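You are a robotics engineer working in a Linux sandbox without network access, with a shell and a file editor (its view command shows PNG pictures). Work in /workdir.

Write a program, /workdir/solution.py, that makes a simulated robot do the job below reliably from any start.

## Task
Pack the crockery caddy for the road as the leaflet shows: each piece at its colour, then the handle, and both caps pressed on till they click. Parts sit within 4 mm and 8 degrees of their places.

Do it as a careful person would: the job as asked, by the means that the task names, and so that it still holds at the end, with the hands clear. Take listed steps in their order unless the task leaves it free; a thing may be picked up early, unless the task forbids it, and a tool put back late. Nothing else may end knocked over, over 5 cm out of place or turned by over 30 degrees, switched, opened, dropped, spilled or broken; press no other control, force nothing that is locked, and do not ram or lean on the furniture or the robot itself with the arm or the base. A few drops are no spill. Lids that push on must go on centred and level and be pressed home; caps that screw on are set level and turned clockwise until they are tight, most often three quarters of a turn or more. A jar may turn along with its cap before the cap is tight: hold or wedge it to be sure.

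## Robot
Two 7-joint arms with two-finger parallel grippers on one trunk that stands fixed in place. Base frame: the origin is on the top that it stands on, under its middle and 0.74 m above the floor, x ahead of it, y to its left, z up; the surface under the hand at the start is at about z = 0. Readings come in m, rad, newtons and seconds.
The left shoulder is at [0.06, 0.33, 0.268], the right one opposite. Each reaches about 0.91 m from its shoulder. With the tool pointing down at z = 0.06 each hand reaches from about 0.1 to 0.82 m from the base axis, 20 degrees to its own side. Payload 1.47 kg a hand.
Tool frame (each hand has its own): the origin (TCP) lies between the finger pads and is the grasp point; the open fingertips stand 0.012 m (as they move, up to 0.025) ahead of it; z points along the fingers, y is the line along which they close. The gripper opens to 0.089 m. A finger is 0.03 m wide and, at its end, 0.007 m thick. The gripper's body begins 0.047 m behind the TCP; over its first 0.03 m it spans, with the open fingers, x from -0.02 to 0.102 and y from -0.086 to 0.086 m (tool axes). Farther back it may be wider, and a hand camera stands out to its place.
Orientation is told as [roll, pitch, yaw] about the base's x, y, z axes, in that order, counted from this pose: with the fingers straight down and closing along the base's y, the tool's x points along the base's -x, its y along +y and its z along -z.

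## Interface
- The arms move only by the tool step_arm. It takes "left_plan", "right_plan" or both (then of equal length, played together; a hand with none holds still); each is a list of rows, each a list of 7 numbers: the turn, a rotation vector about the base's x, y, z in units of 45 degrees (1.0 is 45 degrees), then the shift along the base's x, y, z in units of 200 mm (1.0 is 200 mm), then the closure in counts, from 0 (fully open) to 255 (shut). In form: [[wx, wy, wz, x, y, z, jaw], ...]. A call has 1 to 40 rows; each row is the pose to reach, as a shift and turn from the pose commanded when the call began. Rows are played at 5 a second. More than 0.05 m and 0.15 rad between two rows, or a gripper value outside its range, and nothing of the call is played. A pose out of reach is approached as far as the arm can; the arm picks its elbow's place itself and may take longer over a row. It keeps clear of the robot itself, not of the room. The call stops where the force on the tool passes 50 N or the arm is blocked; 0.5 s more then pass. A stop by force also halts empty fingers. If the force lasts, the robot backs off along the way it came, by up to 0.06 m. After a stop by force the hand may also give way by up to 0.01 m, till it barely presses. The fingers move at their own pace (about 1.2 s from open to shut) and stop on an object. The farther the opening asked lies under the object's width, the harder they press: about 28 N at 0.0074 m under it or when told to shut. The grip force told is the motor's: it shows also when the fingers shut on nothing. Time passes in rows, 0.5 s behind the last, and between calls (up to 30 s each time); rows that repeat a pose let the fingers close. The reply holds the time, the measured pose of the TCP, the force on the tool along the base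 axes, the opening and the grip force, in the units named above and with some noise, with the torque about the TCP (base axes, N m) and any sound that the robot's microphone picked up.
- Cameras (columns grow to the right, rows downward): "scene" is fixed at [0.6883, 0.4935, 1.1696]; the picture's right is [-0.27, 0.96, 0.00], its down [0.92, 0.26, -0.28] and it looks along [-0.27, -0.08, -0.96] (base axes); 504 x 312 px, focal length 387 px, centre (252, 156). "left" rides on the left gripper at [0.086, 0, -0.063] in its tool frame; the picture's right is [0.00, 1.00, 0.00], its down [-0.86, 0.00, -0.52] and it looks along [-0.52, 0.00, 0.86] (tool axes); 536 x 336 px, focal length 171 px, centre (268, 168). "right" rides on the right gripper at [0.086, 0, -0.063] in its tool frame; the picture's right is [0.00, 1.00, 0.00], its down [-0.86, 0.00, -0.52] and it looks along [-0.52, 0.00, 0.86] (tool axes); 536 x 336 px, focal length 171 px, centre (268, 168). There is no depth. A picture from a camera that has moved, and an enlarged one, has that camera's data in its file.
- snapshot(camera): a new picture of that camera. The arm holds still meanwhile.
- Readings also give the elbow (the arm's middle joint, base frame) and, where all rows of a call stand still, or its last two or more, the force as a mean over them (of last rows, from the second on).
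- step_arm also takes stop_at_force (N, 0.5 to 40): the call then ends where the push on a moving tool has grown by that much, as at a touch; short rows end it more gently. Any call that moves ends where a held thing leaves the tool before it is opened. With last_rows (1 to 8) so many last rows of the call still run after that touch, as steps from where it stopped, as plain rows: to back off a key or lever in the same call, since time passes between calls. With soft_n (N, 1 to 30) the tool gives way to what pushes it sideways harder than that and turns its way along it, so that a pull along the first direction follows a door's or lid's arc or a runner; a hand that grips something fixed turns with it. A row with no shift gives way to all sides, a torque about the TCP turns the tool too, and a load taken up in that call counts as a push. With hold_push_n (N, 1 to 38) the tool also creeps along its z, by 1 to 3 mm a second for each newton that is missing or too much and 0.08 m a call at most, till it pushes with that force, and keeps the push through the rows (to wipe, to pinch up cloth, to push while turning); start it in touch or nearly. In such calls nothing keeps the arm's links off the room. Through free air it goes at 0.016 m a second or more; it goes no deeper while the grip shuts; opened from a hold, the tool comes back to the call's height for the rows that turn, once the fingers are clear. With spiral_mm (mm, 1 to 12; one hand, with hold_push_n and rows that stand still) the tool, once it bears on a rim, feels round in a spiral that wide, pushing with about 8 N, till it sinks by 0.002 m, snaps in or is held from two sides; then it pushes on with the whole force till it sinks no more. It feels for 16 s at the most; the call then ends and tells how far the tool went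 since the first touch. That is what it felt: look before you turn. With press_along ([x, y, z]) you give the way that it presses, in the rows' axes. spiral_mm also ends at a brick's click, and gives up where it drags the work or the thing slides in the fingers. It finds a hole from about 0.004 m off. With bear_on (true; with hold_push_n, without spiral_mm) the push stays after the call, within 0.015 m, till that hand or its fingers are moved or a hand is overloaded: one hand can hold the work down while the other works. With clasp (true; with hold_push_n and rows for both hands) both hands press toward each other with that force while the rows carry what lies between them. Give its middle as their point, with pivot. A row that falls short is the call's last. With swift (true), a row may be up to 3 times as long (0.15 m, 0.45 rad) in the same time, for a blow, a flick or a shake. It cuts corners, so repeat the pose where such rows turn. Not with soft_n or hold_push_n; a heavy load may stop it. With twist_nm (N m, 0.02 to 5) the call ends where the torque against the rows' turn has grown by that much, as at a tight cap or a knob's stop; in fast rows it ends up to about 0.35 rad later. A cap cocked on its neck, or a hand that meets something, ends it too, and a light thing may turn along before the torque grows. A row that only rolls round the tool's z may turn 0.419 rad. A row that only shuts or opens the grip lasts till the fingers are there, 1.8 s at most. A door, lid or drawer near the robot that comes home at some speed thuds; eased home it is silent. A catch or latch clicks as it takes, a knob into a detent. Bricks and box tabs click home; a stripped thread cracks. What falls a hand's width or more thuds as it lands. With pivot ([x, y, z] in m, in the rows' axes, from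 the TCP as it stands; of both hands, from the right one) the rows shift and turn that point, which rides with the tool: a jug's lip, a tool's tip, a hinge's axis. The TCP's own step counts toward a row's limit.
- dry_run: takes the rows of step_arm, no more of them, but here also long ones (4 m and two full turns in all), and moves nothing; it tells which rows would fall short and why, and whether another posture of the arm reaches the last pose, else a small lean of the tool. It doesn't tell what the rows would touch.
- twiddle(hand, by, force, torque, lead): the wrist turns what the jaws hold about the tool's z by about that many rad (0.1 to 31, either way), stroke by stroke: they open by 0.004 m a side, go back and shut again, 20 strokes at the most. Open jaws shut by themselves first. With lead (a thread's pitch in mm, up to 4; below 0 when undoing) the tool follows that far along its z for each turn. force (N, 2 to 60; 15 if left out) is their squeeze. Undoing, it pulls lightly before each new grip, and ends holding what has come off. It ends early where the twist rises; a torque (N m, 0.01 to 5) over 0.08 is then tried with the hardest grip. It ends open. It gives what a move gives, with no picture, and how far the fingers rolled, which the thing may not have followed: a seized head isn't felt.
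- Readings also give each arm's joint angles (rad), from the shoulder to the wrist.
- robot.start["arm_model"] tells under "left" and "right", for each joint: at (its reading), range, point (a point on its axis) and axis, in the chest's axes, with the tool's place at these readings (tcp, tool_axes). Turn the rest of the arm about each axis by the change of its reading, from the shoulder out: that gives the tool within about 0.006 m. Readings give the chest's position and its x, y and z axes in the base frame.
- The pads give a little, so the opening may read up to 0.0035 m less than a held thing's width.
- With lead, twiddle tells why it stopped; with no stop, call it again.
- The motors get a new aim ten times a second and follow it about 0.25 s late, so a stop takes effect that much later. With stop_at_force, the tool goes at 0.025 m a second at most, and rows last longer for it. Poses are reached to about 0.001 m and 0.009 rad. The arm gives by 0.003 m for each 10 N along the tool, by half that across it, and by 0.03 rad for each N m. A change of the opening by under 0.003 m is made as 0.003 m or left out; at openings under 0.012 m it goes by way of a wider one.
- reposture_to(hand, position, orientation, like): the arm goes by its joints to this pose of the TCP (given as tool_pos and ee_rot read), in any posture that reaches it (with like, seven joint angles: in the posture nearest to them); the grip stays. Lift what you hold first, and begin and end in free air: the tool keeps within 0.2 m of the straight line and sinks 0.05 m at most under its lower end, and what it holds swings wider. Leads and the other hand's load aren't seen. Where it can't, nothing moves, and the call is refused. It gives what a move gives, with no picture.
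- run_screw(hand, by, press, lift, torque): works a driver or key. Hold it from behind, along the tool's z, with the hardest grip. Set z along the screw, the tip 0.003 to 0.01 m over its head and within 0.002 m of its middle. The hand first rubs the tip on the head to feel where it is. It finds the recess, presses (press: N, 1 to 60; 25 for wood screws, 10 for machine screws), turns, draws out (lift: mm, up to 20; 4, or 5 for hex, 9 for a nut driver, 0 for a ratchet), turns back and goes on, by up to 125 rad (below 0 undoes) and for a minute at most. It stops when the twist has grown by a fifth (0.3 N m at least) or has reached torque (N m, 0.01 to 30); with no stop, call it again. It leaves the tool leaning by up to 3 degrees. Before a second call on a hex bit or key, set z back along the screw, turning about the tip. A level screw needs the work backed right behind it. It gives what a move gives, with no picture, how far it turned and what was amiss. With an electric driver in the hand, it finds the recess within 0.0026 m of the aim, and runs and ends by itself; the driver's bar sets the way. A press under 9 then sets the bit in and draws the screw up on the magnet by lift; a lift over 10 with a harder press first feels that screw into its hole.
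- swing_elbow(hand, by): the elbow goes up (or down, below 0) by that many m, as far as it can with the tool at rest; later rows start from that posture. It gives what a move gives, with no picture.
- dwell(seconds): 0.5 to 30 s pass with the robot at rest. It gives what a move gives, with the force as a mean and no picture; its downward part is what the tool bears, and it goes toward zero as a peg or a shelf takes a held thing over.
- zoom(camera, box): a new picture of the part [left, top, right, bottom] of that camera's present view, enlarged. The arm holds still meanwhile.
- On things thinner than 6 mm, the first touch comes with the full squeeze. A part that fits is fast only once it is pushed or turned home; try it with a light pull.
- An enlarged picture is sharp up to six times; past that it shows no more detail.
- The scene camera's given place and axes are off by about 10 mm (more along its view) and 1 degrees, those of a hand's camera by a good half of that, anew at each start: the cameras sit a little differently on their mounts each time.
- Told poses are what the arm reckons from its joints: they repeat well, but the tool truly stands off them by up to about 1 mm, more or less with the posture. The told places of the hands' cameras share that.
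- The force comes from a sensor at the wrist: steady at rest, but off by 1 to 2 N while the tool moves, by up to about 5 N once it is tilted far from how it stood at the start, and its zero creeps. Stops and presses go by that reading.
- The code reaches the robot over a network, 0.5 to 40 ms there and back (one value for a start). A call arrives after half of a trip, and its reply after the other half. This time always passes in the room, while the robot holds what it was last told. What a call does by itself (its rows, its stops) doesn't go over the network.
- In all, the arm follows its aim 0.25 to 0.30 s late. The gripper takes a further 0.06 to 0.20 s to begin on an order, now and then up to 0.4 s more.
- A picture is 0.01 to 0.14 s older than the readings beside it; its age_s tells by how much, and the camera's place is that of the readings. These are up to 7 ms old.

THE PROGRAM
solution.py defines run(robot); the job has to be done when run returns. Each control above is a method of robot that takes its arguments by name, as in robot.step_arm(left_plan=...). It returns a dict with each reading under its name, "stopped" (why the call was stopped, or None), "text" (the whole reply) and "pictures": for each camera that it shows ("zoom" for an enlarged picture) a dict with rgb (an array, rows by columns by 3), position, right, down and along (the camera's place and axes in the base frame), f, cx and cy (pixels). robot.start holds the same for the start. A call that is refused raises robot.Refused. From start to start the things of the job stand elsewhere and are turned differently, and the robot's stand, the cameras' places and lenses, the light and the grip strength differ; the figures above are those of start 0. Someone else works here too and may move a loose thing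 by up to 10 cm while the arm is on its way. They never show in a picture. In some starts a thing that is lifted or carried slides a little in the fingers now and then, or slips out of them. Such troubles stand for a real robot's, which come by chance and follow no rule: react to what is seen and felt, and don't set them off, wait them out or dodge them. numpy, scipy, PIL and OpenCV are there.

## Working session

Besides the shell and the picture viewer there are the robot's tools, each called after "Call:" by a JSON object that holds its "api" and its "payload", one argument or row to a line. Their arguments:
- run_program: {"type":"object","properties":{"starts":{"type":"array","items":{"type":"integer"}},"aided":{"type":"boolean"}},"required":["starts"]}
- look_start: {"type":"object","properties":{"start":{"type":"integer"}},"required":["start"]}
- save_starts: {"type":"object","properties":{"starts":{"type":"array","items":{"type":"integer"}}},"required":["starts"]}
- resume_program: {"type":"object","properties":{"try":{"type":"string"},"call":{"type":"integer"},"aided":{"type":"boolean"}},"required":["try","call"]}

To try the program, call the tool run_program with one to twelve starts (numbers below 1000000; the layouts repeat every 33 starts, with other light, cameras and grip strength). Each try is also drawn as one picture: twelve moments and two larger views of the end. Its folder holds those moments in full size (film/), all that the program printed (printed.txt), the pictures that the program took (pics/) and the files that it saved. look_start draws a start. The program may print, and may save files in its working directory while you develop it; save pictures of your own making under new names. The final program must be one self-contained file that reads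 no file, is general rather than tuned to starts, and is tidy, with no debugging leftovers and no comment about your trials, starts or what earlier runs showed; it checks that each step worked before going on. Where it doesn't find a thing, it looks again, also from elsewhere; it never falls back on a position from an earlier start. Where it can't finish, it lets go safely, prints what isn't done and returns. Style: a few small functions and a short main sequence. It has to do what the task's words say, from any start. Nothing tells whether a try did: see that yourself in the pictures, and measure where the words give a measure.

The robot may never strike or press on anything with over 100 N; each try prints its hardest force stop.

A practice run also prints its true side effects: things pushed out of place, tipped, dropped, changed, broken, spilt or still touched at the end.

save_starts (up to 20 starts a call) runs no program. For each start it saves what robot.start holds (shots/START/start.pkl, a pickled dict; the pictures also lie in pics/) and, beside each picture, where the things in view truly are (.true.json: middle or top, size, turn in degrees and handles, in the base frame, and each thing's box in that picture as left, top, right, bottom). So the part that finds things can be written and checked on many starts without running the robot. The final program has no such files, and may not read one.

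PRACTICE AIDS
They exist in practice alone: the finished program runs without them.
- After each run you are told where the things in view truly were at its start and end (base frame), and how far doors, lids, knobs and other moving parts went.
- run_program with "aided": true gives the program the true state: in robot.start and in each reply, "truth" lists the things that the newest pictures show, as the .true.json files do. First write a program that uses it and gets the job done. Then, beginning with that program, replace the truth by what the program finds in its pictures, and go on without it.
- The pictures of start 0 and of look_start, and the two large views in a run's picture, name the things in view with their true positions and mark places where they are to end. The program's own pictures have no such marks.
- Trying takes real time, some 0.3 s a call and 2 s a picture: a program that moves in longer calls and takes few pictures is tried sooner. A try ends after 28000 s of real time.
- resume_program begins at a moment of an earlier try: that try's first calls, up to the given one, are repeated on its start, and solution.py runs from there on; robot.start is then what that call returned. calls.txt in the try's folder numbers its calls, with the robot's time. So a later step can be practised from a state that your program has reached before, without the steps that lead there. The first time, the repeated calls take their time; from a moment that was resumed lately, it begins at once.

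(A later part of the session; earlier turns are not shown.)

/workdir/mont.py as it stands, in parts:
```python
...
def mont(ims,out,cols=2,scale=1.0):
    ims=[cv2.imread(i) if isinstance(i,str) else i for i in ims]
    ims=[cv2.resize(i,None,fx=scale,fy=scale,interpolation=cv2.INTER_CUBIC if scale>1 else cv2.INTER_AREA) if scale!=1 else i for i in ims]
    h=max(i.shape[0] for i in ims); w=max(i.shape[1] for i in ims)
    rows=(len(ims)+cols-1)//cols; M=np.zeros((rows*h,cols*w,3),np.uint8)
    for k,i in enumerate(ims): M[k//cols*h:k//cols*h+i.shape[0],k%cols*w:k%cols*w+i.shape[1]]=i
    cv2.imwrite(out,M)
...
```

View /workdir/v/a.png

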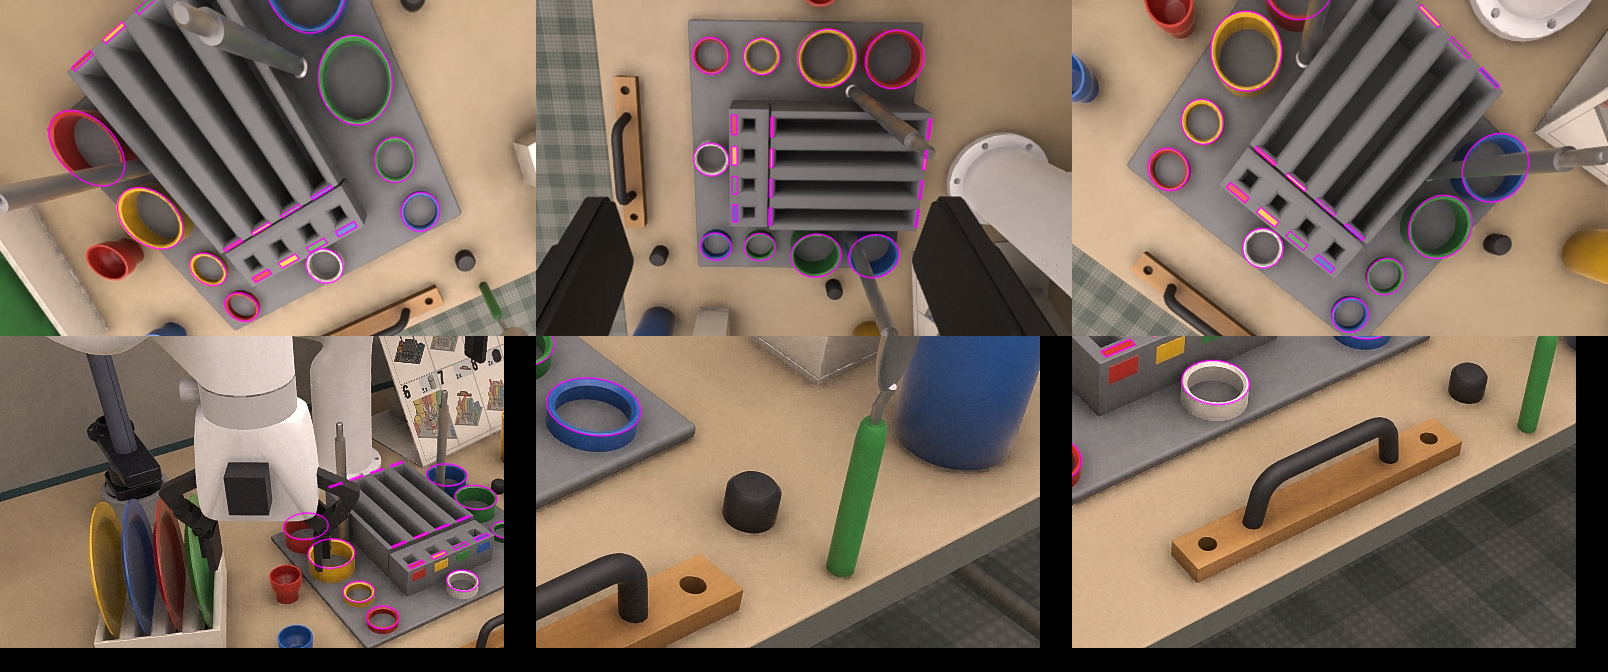

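```bash
cd /workdir && ls -la && cat devlib.py && cat vis.py
```

```text
total 100
drwxr-xr-x  7 agent agent 4096 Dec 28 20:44 .
drwxr-xr-x 22 root  root  4096 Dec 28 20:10 ..
-rw-r--r--  1 agent agent  632 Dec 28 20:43 caddy_fit.pkl
-rw-r--r--  1 agent agent  300 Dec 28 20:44 cal16.pkl
-rw-r--r--  1 agent agent 4116 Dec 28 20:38 devlib.py
-rw-r--r--  1 agent agent 1134 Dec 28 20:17 e1.py
-rw-r--r--  1 agent agent 2823 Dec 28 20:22 e2.py
-rw-r--r--  1 agent agent 1472 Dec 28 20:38 e3.py
-rw-r--r--  1 agent agent 2095 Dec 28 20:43 fit2.py
-rw-r--r--  1 agent agent 1919 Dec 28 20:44 fit3.py
-rw-r--r--  1 agent agent 1789 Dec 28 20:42 fit_caddy.py
-rw-r--r--  1 agent agent  765 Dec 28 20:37 kin.py
-rw-r--r--  1 agent agent 1763 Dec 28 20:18 kin_test.py
-rw-r--r--  1 agent agent  623 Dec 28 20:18 mont.py
drwxr-xr-x  2 agent agent 4096 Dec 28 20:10 pics
-rw-r--r--  1 agent agent  916 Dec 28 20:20 rect.py
drwxr-xr-x  6 agent agent 4096 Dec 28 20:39 runs
drwxr-xr-x 22 agent agent 4096 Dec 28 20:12 shots
-rw-r--r--  1 agent agent  354 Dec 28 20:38 showlog.py
-rw-r--r--  1 agent agent 5588 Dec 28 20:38 solution.py
drwxr-xr-x  3 agent agent 4096 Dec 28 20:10 start0
drwxr-xr-x  2 agent agent 4096 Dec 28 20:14 v
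-rw-r--r--  1 agent agent 4085 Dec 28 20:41 vis.py
import numpy as np, cv2, pickle, time
from scipy.spatial.transform import Rotation as Rot
R0=np.diag([-1.,1,-1])
def Rz(a): return Rot.from_euler('z',a).as_matrix()
def tool(yaw,tilt=0.0,side=0.0): return Rz(yaw)@Rot.from_euler('y',tilt).as_matrix()@Rot.from_euler('x',side).as_matrix()@R0
class D:
    def __init__(s,robot):
        s.r=robot; s.last=dict(robot.start); s.log=[('start',{},robot.start)]; s.jaw={'left':0,'right':0}
    def call(s,name,**k):
        t=time.time(); r=getattr(s.r,name)(**k); 
        s.log.append((name,k,r)); 
        if 'left_tool_pos' in r: s.last=r
        print(len(s.log)-1,name,'%.1fs'%(time.time()-t),list(r.get('pictures',{}) or {}),r.get('stopped'),r.get('clock'))
        return r
    def pose(s,h):
        return np.array(s.last[h+'_tool_pos']),Rot.from_euler('xyz',s.last[h+'_ee_rot']).as_matrix()@R0
    def rows(s,h,p,R,jaw=None,step=0.04,turn=0.13):
        p0,Ra=s.pose(h); w=Rot.from_matrix(R@Ra.T).as_rotvec(); d=np.array(p)-p0
        n=int(max(1,np.ceil(np.linalg.norm(d)/step),np.ceil(np.linalg.norm(w)/turn)))
        if jaw is not None: s.jaw[h]=jaw
        return [[*map(float,w*i/n/(np.pi/4)),*map(float,d*i/n/0.2),s.jaw[h]] for i in range(1,n+1)]
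    def go(s,h,p,R,jaw=None,hold=1,step=0.04,**k):
        rows=s.rows(h,p,R,jaw,step); rows+=[rows[-1]]*hold
        r=s.call('step_arm',**{h+'_plan':rows[:40]},**k)
        q,Rb=s.pose(h)
        print('   err',((q-p)*1000).round(1),Rot.from_matrix(Rb@R.T).as_rotvec().round(3),'j',r[h+'_joint angles'],'w',r[h+'_width'],'F',r[h+'_ft_force'])
        return r
    def zoom_at(s,cam,P,z,base):
        v=np.array(P)-base['position']; d=v@base['along']
        u,w=base['cx']+base['f']*(v@base['right'])/d, base['cy']+base['f']*(v@base['down'])/d
        H,W=base['rgb'].shape[:2]; a,b=W/z/2,H/z/2
        u=np.clip(u,a,W-a); w=np.clip(w,b,H-b)
        return s.call('zoom',camera=cam,box=[float(u-a),float(w-b),float(u+a),float(w+b)])
    def save(s): pickle.dump(s.log,open('log.pkl','wb'))

def skew(a): return np.array([[0,-a[2],a[1]],[a[2],0,-a[0]],[-a[1],a[0],0]])
class Kin:
    def __init__(s,st,h):
        m=st['arm_model'][h]; s.at=np.array(m['at']); c=np.array(st['chest position'])
        s.pt=np.array(m['point'])+c; s.ax=np.array(m['axis']); s.ax/=np.linalg.norm(s.ax,axis=1)[:,None]
        s.tcp=np.array(m['tcp'])+c; s.R=np.array(m['tool_axes']).T; s.rng=np.array(m['range']); s.sg=np.sign(s.ax[0,2])
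    def fk(s,q):
        n=len(q); R=np.tile(np.eye(3),(n,1,1)); t=np.zeros((n,3)); P=[];A=[]
        for i in range(7):
            P.append(R@s.pt[i]+t);A.append(R@s.ax[i])
            K=skew(s.ax[i]); a=(q[:,i]-s.at[i])[:,None,None]
            R=R@(np.eye(3)+np.sin(a)*K+(1-np.cos(a))*(K@K)); t=P[-1]-R@s.pt[i]
        return R@s.tcp+t,R@s.R,np.stack(P,1),np.stack(A,1)
    def ik(s,p,R,j3=0.0):
        p=np.atleast_2d(p); R=R.reshape(-1,3,3); w=p-0.247*R[:,:,2]-s.pt[0]
        az=np.arctan2(w[:,1],w[:,0]); yaw=np.arctan2(-R[:,0,1],R[:,1,1])
        q=np.tile([0,-0.2,j3,2.0,0,1.3,0],(len(p),1)); q[:,0]=s.sg*az-j3; q[:,6]=-s.sg*((yaw-az)%(2*np.pi)-np.pi)
        free=np.array([1,1,0,1,1,1,1.])
        for it in range(40):
            x,Rx,P,A=s.fk(q); e=np.hstack([p-x,0.3*Rot.from_matrix(R@Rx.transpose(0,2,1)).as_rotvec()])
            J=np.concatenate([np.cross(A,x[:,None]-P),0.3*A],2)*free[:,None]
            dq=(J@np.linalg.solve(J.transpose(0,2,1)@J+1e-5*np.eye(6),e[...,None]))[...,0]
            q+=dq/np.maximum(1,np.abs(dq).max(1,keepdims=True)/0.3)
        q[:,6]=(q[:,6]+np.pi)%(2*np.pi)-np.pi
        return q,np.linalg.norm(e,axis=1)
def rep(d,h,p,R,j3=0.0):
    k=Kin(d.r.start,h); q,e=k.ik(np.array(p,float),R,j3); P=k.fk(q)[2][0]
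    print('   plan',q[0].round(2),e.round(4),'j3pt',P[2].round(3))
    assert e[0]<1e-3 and P[2][0]>-0.12
    r=d.call('reposture_to',hand=h,position=list(map(float,p)),orientation=Rot.from_matrix(R@R0).as_euler('xyz').tolist(),like=q[0].tolist())
    x,Rb=d.pose(h)
    print('   err',((x-p)*1000).round(1),Rot.from_matrix(Rb@R.T).as_rotvec().round(3),'j',r[h+'_joint angles'])
    assert not r['stopped'],r['text']
    return r
import numpy as np, cv2, pickle
from scipy.spatial.transform import Rotation as Rot
from scipy.optimize import least_squares
np.set_printoptions(precision=4,suppress=True,linewidth=170)
TINT=dict(red=(1,-1,0),yellow=(0,1,-1),green=(-1,1,0),blue=(-1,0,1),white=(.4,.4,.4),black=(-.4,-.4,-.4),wood=(1,0,-1))
def frame(p=(0,0,0),w=(0,0,0)):
    T=np.eye(4);T[:3,:3]=Rot.from_rotvec(w).as_matrix();T[:3,3]=p;return T
def apply(T,X): return X@T[:3,:3].T+T[:3,3]
inv=np.linalg.inv
class View:
    def __init__(s,pic,fix=np.eye(4)):
        s.rgb=pic['rgb']; s.img=cv2.GaussianBlur(pic['rgb'].astype(np.float32),(0,0),0.8)
        s.told=np.eye(4); s.told[:3,:3]=Rot.from_matrix(np.array([pic['right'],pic['down'],pic['along']]).T).as_matrix(); s.told[:3,3]=pic['position']
        s.f=pic['f']; s.c=np.array([pic['cx'],pic['cy']])-0.5; s.fix=fix
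    @property
    def pose(s): return s.told@s.fix
    def px(s,X):
        Y=apply(inv(s.pose),np.asarray(X,float)); return s.f*Y[...,:2]/np.maximum(Y[...,2:],1e-3)+s.c,Y[...,2]
    def back(s,uv,z):
        d=s.pose[:3,:3]@np.r_[(np.array(uv)-s.c)/s.f,1]; p=s.pose[:3,3]; return p+d*(z-p[2])/d[2]
def disc(r,z,x=0,y=0,n=72):
    a=np.arange(n)*2*np.pi/n; return np.c_[x+r*np.cos(a),y+r*np.sin(a),np.full(n,z)]
def box(xs,ys,zs): return np.array([[x,y,z] for x in xs for y in ys for z in zs],float)
def outline(v,X,n=60):
    uv,d=v.px(X)
    if d.min()<0.01: return None
    h=cv2.convexHull(uv.astype(np.float32),returnPoints=False)[:,0]; g=np.roll(h,-1)
    e=uv[g]-uv[h]; l=np.linalg.norm(e,axis=1)+1e-9; c=np.r_[0,np.cumsum(l)]
    s=(np.arange(n)+.5)*c[-1]/n; k=np.searchsorted(c,s)-1; t=((s-c[k])/l[k])[:,None]
    return h[k],g[k],t,np.c_[e[k,1],-e[k,0]]/l[k,None]
def edges(v,X,tint,reach,n=60,least=4):
    o=outline(v,X,n)
    if o is None: return None
    i,j,t,nr=o; uv,d=v.px(X[i]*(1-t)+X[j]*t)
    span=np.maximum(reach*v.f/d,2.0); m=int(min(40,np.ceil(span.max()*1.5))); u=np.linspace(-1,1,2*m+1)
    off=span[:,None]*u
    def val(o):
        q=(uv[:,None]+o[...,None]*nr[:,None]).astype(np.float32)
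        a=cv2.remap(v.img,q[...,0],q[...,1],cv2.INTER_LINEAR,borderValue=(np.nan,)*3); return a
    D=val(off-1)-val(off+1)
    G=np.nan_to_num(D@np.array(tint,np.float32) if tint is not None else np.linalg.norm(D,axis=2)*.6)
    k=np.argmax(G*(1-.5*u**2),1); r=np.arange(len(k))
    for _ in range(3):
        k=np.clip(k,1,2*m-1); k=k+np.argmax(np.c_[G[r,k-1],G[r,k],G[r,k+1]],1)-1
    ok=(k>0)&(k<2*m)&(G[r,k]>least); k=np.clip(k,1,2*m-1)
    a,b,c=G[r,k-1],G[r,k],G[r,k+1]; o=off[r,k]+span/m*np.clip(.5*(a-c)/np.minimum(a-2*b+c,-1e-6),-1,1)
    return i[ok],j[ok],t[ok],nr[ok],(uv+o[:,None]*nr)[ok],b[ok]
def draw(v,feats,obs=None,scale=1):
    I=cv2.resize(v.rgb[...,::-1].copy(),None,fx=scale,fy=scale,interpolation=cv2.INTER_CUBIC)
    for X,*_ in feats:
        uv,d=v.px(X)
        if d.min()>0.01:
            h=cv2.convexHull(((uv+.5)*scale-.5).astype(np.float32)); cv2.polylines(I,[np.clip(h*16,-1e6,1e6).astype(np.int32)],True,(255,0,255),1,cv2.LINE_AA,4)
    return I
def views_of(run,ids):
    L=pickle.load(open(run+'/log.pkl','rb'))
    return [View(list(L[i][2]['pictures'].values())[0]) for i in ids]
def general_fit(model,x0,views,setup,reaches,n=60,prior=None,verbose=True):
    x=np.array(x0,float)
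    for reach in reaches:
        setup(x); F=model(x)
        obs=[(v,k,e) for v in views for k,(X,t) in enumerate(F) if (e:=edges(v,X,t,reach,n)) is not None and len(e[0])]
        def res(x):
            setup(x); F=model(x); out=[]
            P={id(v):inv(v.pose) for v in views}
            for v,k,(i,j,t,nr,uv,b) in obs:
                X=F[k][0]; Y=apply(P[id(v)],X[i]*(1-t)+X[j]*t)
                out.append((((v.f*Y[:,:2]/Y[:,2:]+v.c)-uv)*nr).sum(1)*Y[:,2]/v.f*1000)
            if prior is not None: out.append((x-x0)*prior)
            return np.concatenate(out)
        s=least_squares(res,x,loss='cauchy',f_scale=max(reach*1000/5,.12),x_scale=1e-3,max_nfev=8); x=s.x
        if verbose: print('reach',reach,'n',len(s.fun),'med',np.median(np.abs(s.fun)).round(3))
    setup(x); return x,obs
```

```bash
cd /workdir && cat kin.py fit3.py fit2.py showlog.py mont.py; cat e3.py
```

```text
import numpy as np,pickle
from scipy.spatial.transform import Rotation as Rot
np.set_printoptions(precision=3,suppress=True,linewidth=170)
class K:
    def __init__(s,st,h):
        m=st['arm_model'][h]; s.at=np.array(m['at']); s.pt=np.array(m['point'])+st['chest position']; s.ax=np.array(m['axis']); s.ax/=np.linalg.norm(s.ax,axis=1)[:,None]
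        s.tcp=np.array(m['tcp'])+st['chest position']; s.R=np.array(m['tool_axes']).T; s.rng=np.array(m['range'])
    def fk(s,q):
        R=np.eye(3);t=np.zeros(3);P=[];A=[]
        for i in range(7):
            P.append(R@s.pt[i]+t);A.append(R@s.ax[i])
            r=Rot.from_rotvec(s.ax[i]*(q[i]-s.at[i])).as_matrix()
            t=t+R@(s.pt[i]-r@s.pt[i]);R=R@r
        return R@s.tcp+t,R@s.R,np.array(P),np.array(A)
from vis import *
from mont import mont
COL=['red','yellow','green','blue']
def caddy_feats(dz=0):
    F=[]
    for c,x,s,r,z in [('red',-.0487,-1,.0318,.033),('yellow',.0251,-1,.0318,.033),('yellow',.097,-1,.0206,.017),('red',.155,-1,.0206,.017),('blue',-.0487,1,.0318,.033),('green',.0251,1,.0318,.033),('green',.097,1,.0206,.017),('blue',.155,1,.0206,.017),('white',.157,0,.0212,.0215)]:
        F.append((disc(r,z+dz,x,s*.1249),TINT[c]))
    for k,c in enumerate(COL):
        y=(k-1.5)*.036; ys=(y-.011,y+.011)
        F+=[(box((.1229,.1289),ys,[.0518+dz]),TINT[c]),(box((.0833,.086),ys,[.0577+dz]),TINT[c]),(box((-.086,-.0833),ys,[.0577+dz]),TINT[c])]
    return F
def calib(views,x0,dz=0,verbose=False):
    F=caddy_feats(dz)
    def model(x): return [(apply(frame((x[0],x[1],0),(0,0,x[2])),X),t) for X,t in F]
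    def setup(x):
        for v in views: v.fix=frame(x[3:6],x[6:9])
    x,_=general_fit(model,np.r_[x0,np.zeros(6)],views,setup,[.015,.01,.006,.003,.002,.001],prior=np.full(9,10.),n=20,verbose=verbose)
    return x
def calib_scene(views,xc,x0):
    F=[(apply(frame((xc[0],xc[1],0),(0,0,xc[2])),X),t) for X,t in caddy_feats()]
    def setup(x):
        for v in views: v.fix=frame(x[0:3],x[3:6])
    return general_fit(lambda x:F,x0,views,setup,[.02,.015,.01,.006,.003,.002,.001],prior=np.r_[[100]*3,[60]*3],n=20,verbose=True)[0]
if __name__=='__main__':
    run='runs/004_start16'
    vs=views_of(run,[30,31,32,79,80,81,82,83,86,87,88,89,90,93,107,114,106,92,96,113,120,127])
    for x0 in [(.275,.30,0),(.26,.31,0),(.25,.30,0)]:
        x=calib(vs,x0); print(x)
    x=calib(vs,x[:3],verbose=True)
    sv=views_of(run,[3,5,7,9,135,139,140,143,141]); xs=calib_scene(sv,x,np.zeros(6)); print(xs)
    pickle.dump((x,xs),open('cal16.pkl','wb'))
    F=[(apply(frame((x[0],x[1],0),(0,0,x[2])),X),t) for X,t in caddy_feats()]
    mont([draw(v,F) for v in [vs[0],vs[3],vs[8],sv[0],sv[5],sv[6]]],'v/a.png',3)
from vis import *
from mont import mont
N,xc=pickle.load(open('caddy_fit.pkl','rb')); pc=dict(zip(N,xc)); T=frame((pc['x'],pc['y'],0),(0,0,pc['a'])); fix=frame(xc[4:7],xc[7:10])
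run='runs/005_start2'; base=[6,15,24,33,42,51,60,69,78,87]
def V(ids):
    vs=views_of(run,ids)
    for v in vs: v.fix=fix
    return vs
def ortho(v,T,z,xr,yr,res):
    xs=np.arange(*xr,res);ys=np.arange(*yr,res)
    X=np.stack(np.meshgrid(xs,ys,[z],indexing='ij'),-1)[:,:,0]
    uv=v.px(apply(T,X))[0].astype(np.float32)
    I=cv2.remap(v.rgb[...,::-1].copy(),uv[...,0],uv[...,1],cv2.INTER_CUBIC)
    for x in np.arange(np.ceil(xr[0]*100),xr[1]*100):
        r=int((x/100-xr[0])/res); cv2.line(I,(0,r),(12,r),(0,255,255)); cv2.putText(I,'%d'%(x*10),(14,r+4),0,.4,(0,255,255))
        for y in np.arange(np.ceil(yr[0]*100),yr[1]*100): cv2.circle(I,(int((y/100-yr[0])/res),r),1,(255,0,255),-1)
    for y in np.arange(np.ceil(yr[0]*100),yr[1]*100):
        c=int((y/100-yr[0])/res); cv2.putText(I,'%d'%(y*10),(c-10,12),0,.4,(0,255,255))
    return I
if __name__=='__main__':
    vs=V([b+k for b in base for k in (6,7)])
    P0=dict(x=0.0035,y=.085,zs=.185,zt=.205,rp=.0045,rs=.0065,rt=.003,ch=.003,y0=0); M=list(P0)
    def model(x):
        p=dict(zip(M,x));F=[]
        for s in (-1,1):
            y=s*p['y']+p['y0']
            F+=[(np.r_[disc(p['rp'],p['zs'],p['x'],y),disc(p['rp'],p['zt']-p['ch'],p['x'],y),disc(p['rt'],p['zt'],p['x'],y)],None),(np.r_[disc(p['rs'],p['zs'],p['x'],y),disc(p['rs'],.14,p['x'],y)],None)]
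        return [(apply(T,X),t) for X,t in F]
    x0=np.array(list(P0.values()))
    x,_=general_fit(model,x0,vs,lambda x:0,[.005,.004,.003,.002,.0015,.001,.001],prior=np.array([10,10,10,10,3000,3000,3000,3000,10]))
    print({k:round(float(a),4) for k,a in zip(M,x)})
    ims=[draw(vs[i],model(x)) for i in (0,2,4,5,10,11,13,15)]
    v=V([26,27,71,72])
    ims+=[ortho(v[0],T,.0518,(.095,.162),(-.02,.087),.0002),ortho(v[0],T,.0577,(.05,.117),(-.02,.087),.0002),ortho(v[0],T,.0215,(.14,.207),(-.05,.057),.0002),ortho(v[3],T,.0331,(0.008,.075),(-.17,-.063),.0002)]
    mont(ims,'v/a.png',3,1.15)
import pickle,sys
from mont import mont
L=pickle.load(open(sys.argv[1]+'/log.pkl','rb'))
g=lambda i:list(L[i][2]['pictures'].values())[0]['rgb'][...,::-1].copy()
import cv2
ims=[]
for i in map(int,sys.argv[4:]):
    I=g(i); cv2.putText(I,str(i),(3,16),0,0.55,(0,255,255),1); ims.append(I)
mont(ims,'/workdir/v/a.png',int(sys.argv[2]),float(sys.argv[3]))
import sys,cv2,numpy as np
def mont(ims,out,cols=2,scale=1.0):
    ims=[cv2.imread(i) if isinstance(i,str) else i for i in ims]
    ims=[cv2.resize(i,None,fx=scale,fy=scale,interpolation=cv2.INTER_CUBIC if scale>1 else cv2.INTER_AREA) if scale!=1 else i for i in ims]
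    h=max(i.shape[0] for i in ims); w=max(i.shape[1] for i in ims)
    rows=(len(ims)+cols-1)//cols; M=np.zeros((rows*h,cols*w,3),np.uint8)
    for k,i in enumerate(ims): M[k//cols*h:k//cols*h+i.shape[0],k%cols*w:k%cols*w+i.shape[1]]=i
    cv2.imwrite(out,M)
if __name__=='__main__':
    mont(sys.argv[4:],sys.argv[1],int(sys.argv[2]),float(sys.argv[3]))
def run(robot):
    d=D(robot)
    sc=robot.start['pictures']['scene']
    def look(P,zs):
        b=d.call('snapshot',camera='left')['pictures']['left']
        for p,z in zip(P,zs): d.zoom_at('left',p,z,b)
    try:
        d.go('right',[0.46,0.08,0.36],tool(0))
        r=rep(d,'right',(0.48,-0.45,0.36),tool(-1.5))
        print(r['text'])
        d.go('left',[0.1,0.73,0.38],tool(0))
        rep(d,'left',(0.42,0.55,0.33),tool(-1.5))
        C=np.array([0.28,0.29,0.02])
        for p,yaw,tilt in [((0.36,0.46,0.27),-1.57,0),((0.38,0.36,0.26),-2.3,0.0),((0.38,0.29,0.25),-3.14,0),((0.42,0.29,0.36),-3.14,0),((0.50,0.29,0.22),-3.14,-0.3),((0.33,0.29,0.29),-3.14,-0.4),((0.38,0.2,0.26),-3.9,0),((0.33,0.13,0.27),-4.7,0),((0.36,0.22,0.33),-4.7,0.3),((0.42,0.29,0.3),-5.6,0.4)]:
            rep(d,'left',p,tool(yaw,tilt))
            look([C,C+[0.08,0.08,0],C+[0.08,-0.08,0],C+[-0.08,0.08,0],C+[-0.08,-0.08,0],C+[-0.06,0.085,0.17],C+[-0.06,-0.085,0.17]],[2,3.5,3.5,3.5,3.5,6,6])
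        for p,yaw,tilt in [((0.42,0.6,0.3),-3.14,-0.4),((0.40,0.5,0.35),-4.0,-0.3),((0.33,0.85,0.3),-2.6,-0.3)]:
            rep(d,'left',p,tool(yaw,tilt))
            look([(-0.03,0.68,0.15)],[1.6])
        rep(d,'left',(0.13,0.79,0.27),tool(-3.14,0.0))
        look([(0.04,0.8,0.05),(0.04,0.73,0.05)],[6,6])
        rep(d,'left',(0.18,0.62,0.3),tool(-3.14,-0.1))
        look([(0.04,0.48,0.05),(0.04,0.56,0.05)],[5,6])
        d.call('snapshot',camera='scene')
    finally:
        d.save()
```

```bash
cd /workdir && python3 - <<'E'
from mont import mont
import glob
ims=[sorted(glob.glob(f'shots/{i}/pics/*scene*.png'))[0] for i in range(0,12)]
mont(ims,'v/a.png',3,1.2)
E
ls shots/0 shots/0/pics; cat shots/0/pics/*scene*.true.json | head -c 2500
```

```text
shots/0:
pics
start.pkl

shots/0/pics:
000_left.json
000_left.png
000_left.true.json
000_right.json
000_right.png
000_right.true.json
000_scene.json
000_scene.png
000_scene.true.json
{"time_s": 0.0, "things": [{"name": "red picnic plate", "centre": [0.358, 0.05, 0.089], "size": [0.17, 0.17, 0.014], "yaw": 97.0, "tilt": 86, "foot_top_z": [0.003, 0.174], "box": [131, 83, 152, 139]}, {"name": "red picnic cup", "centre": [0.261, 0.843, 0.043], "size": [0.06, 0.058, 0.085], "yaw": -100.0, "tilt": 0, "foot_top_z": [0.0, 0.085], "box": [388, 146, 416, 171]}, {"name": "red egg cup", "centre": [0.413, -0.149, 0.019], "size": [0.042, 0.042, 0.038], "yaw": 158.0, "tilt": 0, "foot_top_z": [0.0, 0.038], "box": [74, 111, 91, 125]}, {"name": "red picnic spoon", "centre": [0.142, 0.417, 0.073], "size": [0.012, 0.032, 0.146], "yaw": 52.0, "tilt": 0, "foot_top_z": [0.0, 0.146], "box": [274, 73, 283, 95]}, {"name": "yellow picnic plate", "centre": [0.366, -0.022, 0.089], "size": [0.17, 0.17, 0.014], "yaw": 97.0, "tilt": 86, "foot_top_z":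 [0.003, 0.174], "box": [107, 79, 128, 135]}, {"name": "yellow picnic cup", "centre": [0.309, 0.566, 0.043], "size": [0.06, 0.058, 0.085], "yaw": 67.0, "tilt": 0, "foot_top_z": [0.0, 0.085], "box": [299, 135, 321, 160]}, {"name": "yellow egg cup", "centre": [0.221, -0.123, 0.019], "size": [0.042, 0.042, 0.038], "yaw": -94.0, "tilt": 0, "foot_top_z": [0.0, 0.038], "box": [106, 60, 121, 75]}, {"name": "yellow picnic spoon", "centre": [0.497, 0.579, 0.073], "size": [0.012, 0.032, 0.146], "yaw": -15.0, "tilt": 0, "foot_top_z": [0.0, 0.146], "box": [293, 202, 304, 212]}, {"name": "green picnic plate", "centre": [0.354, 0.086, 0.089], "size": [0.17, 0.17, 0.014], "yaw": 97.0, "tilt": 86, "foot_top_z": [0.003, 0.174], "box": [143, 85, 165, 141]}, {"name": "green picnic cup", "centre": [0.49, 0.77, 0.043], "size": [0.06, 0.058, 0.085], "yaw": -142.0, "tilt": 0, "foot_top_z": [0.0, 0.085], "box": [348, 213, 375, 235]}, {"name": "green egg cup", "centre": [0.498, -0.177, 0.019], "size": [0.042, 0.042, 0.038], "yaw": 105.0, "tilt": 0, "foot_top_z": [0.0, 0.038], "box": [55, 131, 72, 146]}, {"name": "green picnic spoon", "centre": [0.383, 0.706, 0.073], "size": [0.012, 0.032, 0.146], "yaw": 178.0, "tilt": 0, "foot_top_z": [0.0, 0.146], "box": [343, 175, 361, 189]}, {"name": "blue picnic plate", "centre": [0.362, 0.014, 0.089], "size": [0.17, 0.17, 0.014], "yaw": 97.0, "tilt": 86, "foot_top_z": [0.003, 0.174], "box": [118, 81, 140, 137]}, {"name": "blue picnic cup", "centre": [0.31, 0.658, 0.043], "size": [0.06, 0.058, 0.085], "yaw": 166.0, "tilt": 0, "foot_top_z": [0.0, 0.085], "box": [327, 144, 351, 169]}, {"name": "blue egg cup", "
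```

View /workdir/v/a.png

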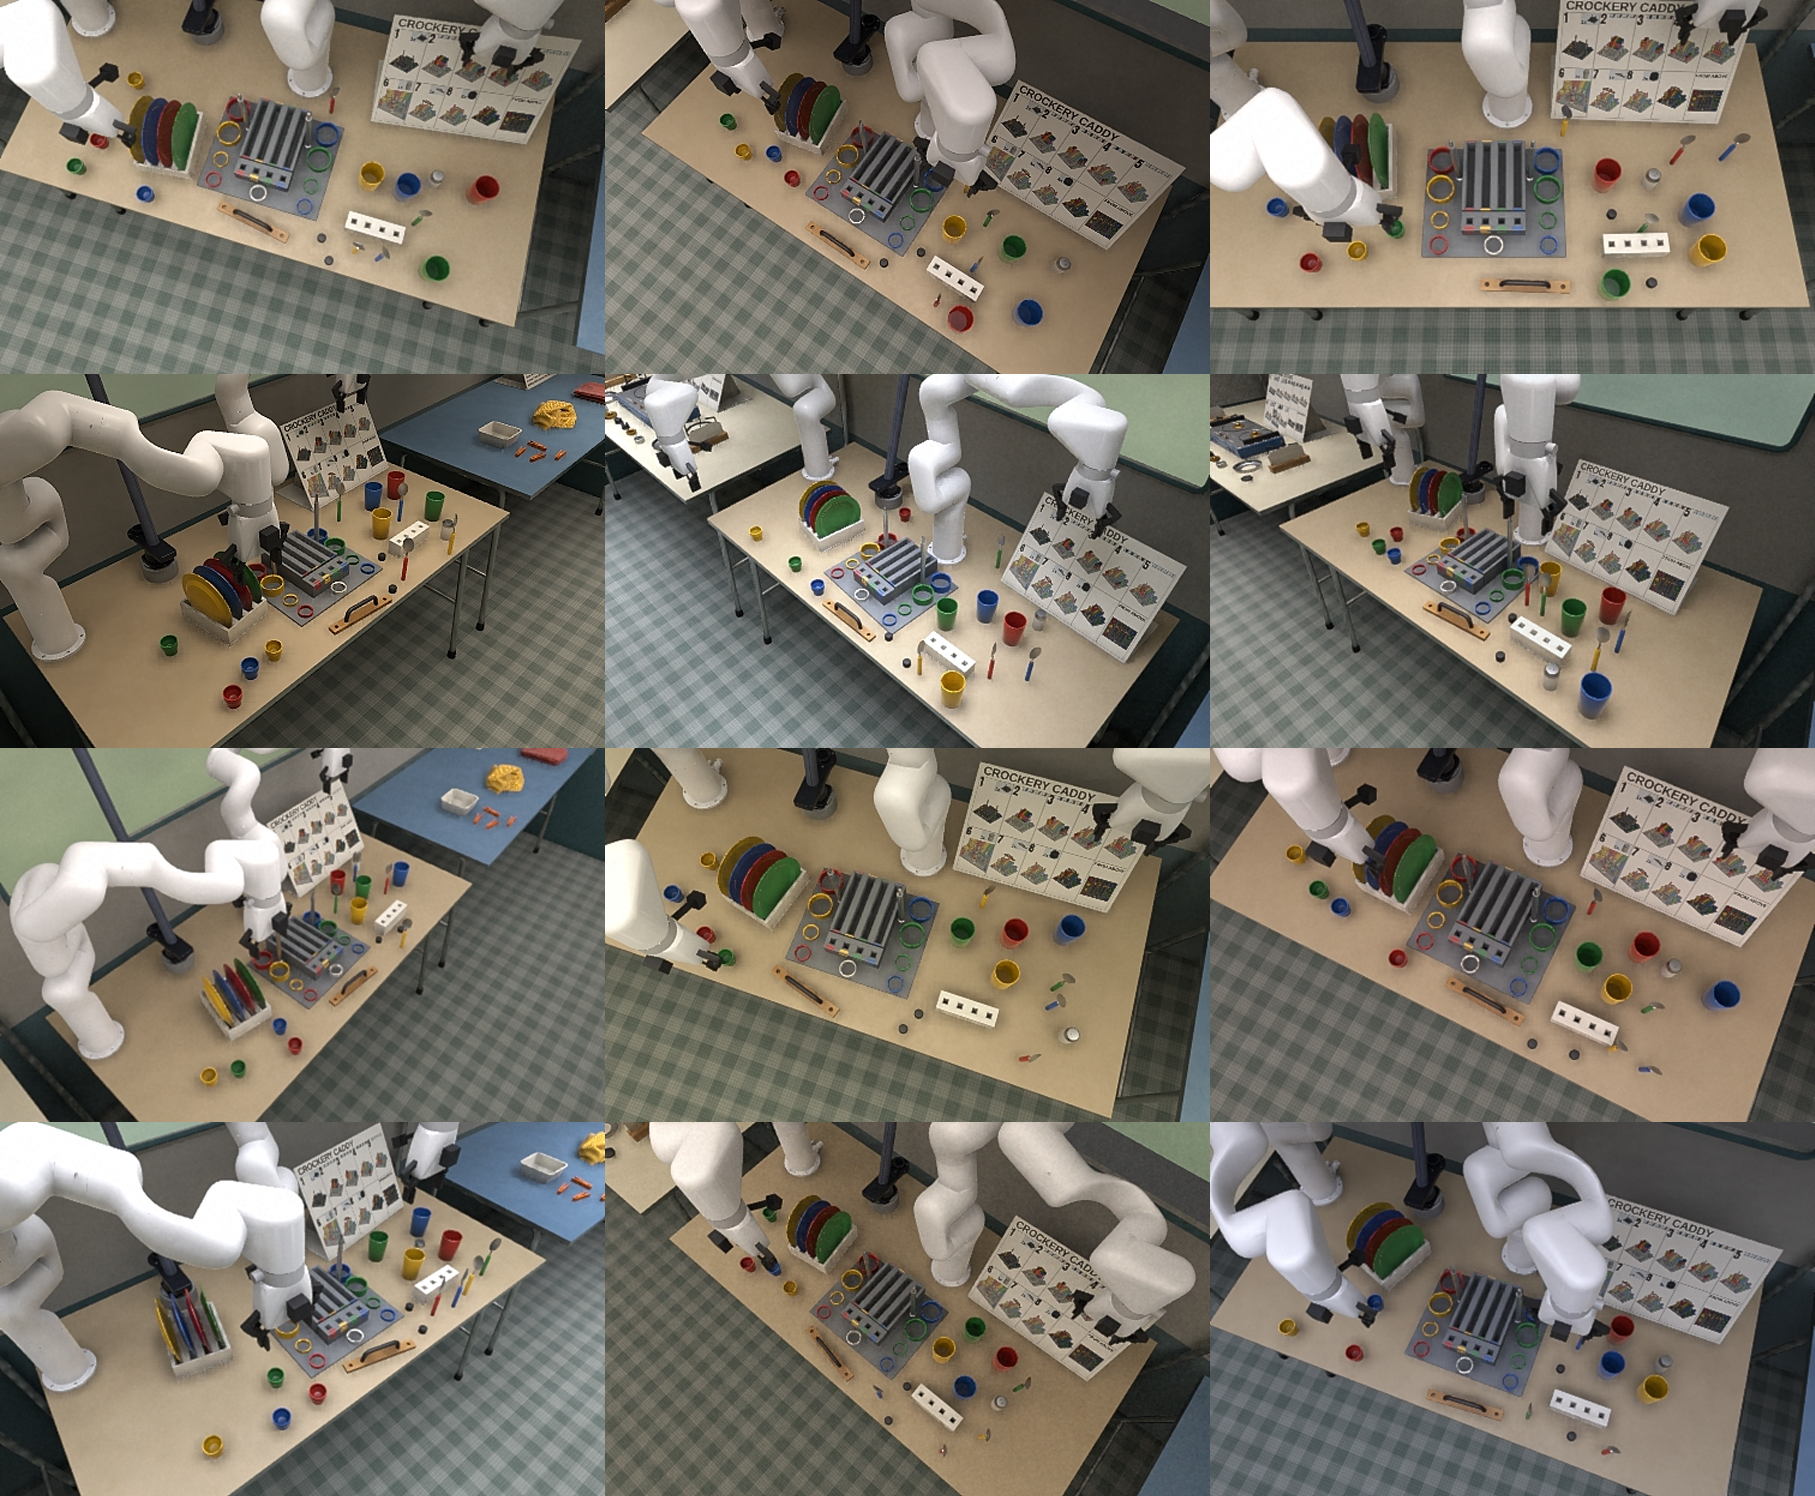

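```bash
cd /workdir && python3 showlog.py runs/004_start16 4 0.9 94 101 138 93 97 102 143 107 114 128 140 108 124 139 110 115 122 130 135 136 137 142 141 9
```

```text
(no output)
```

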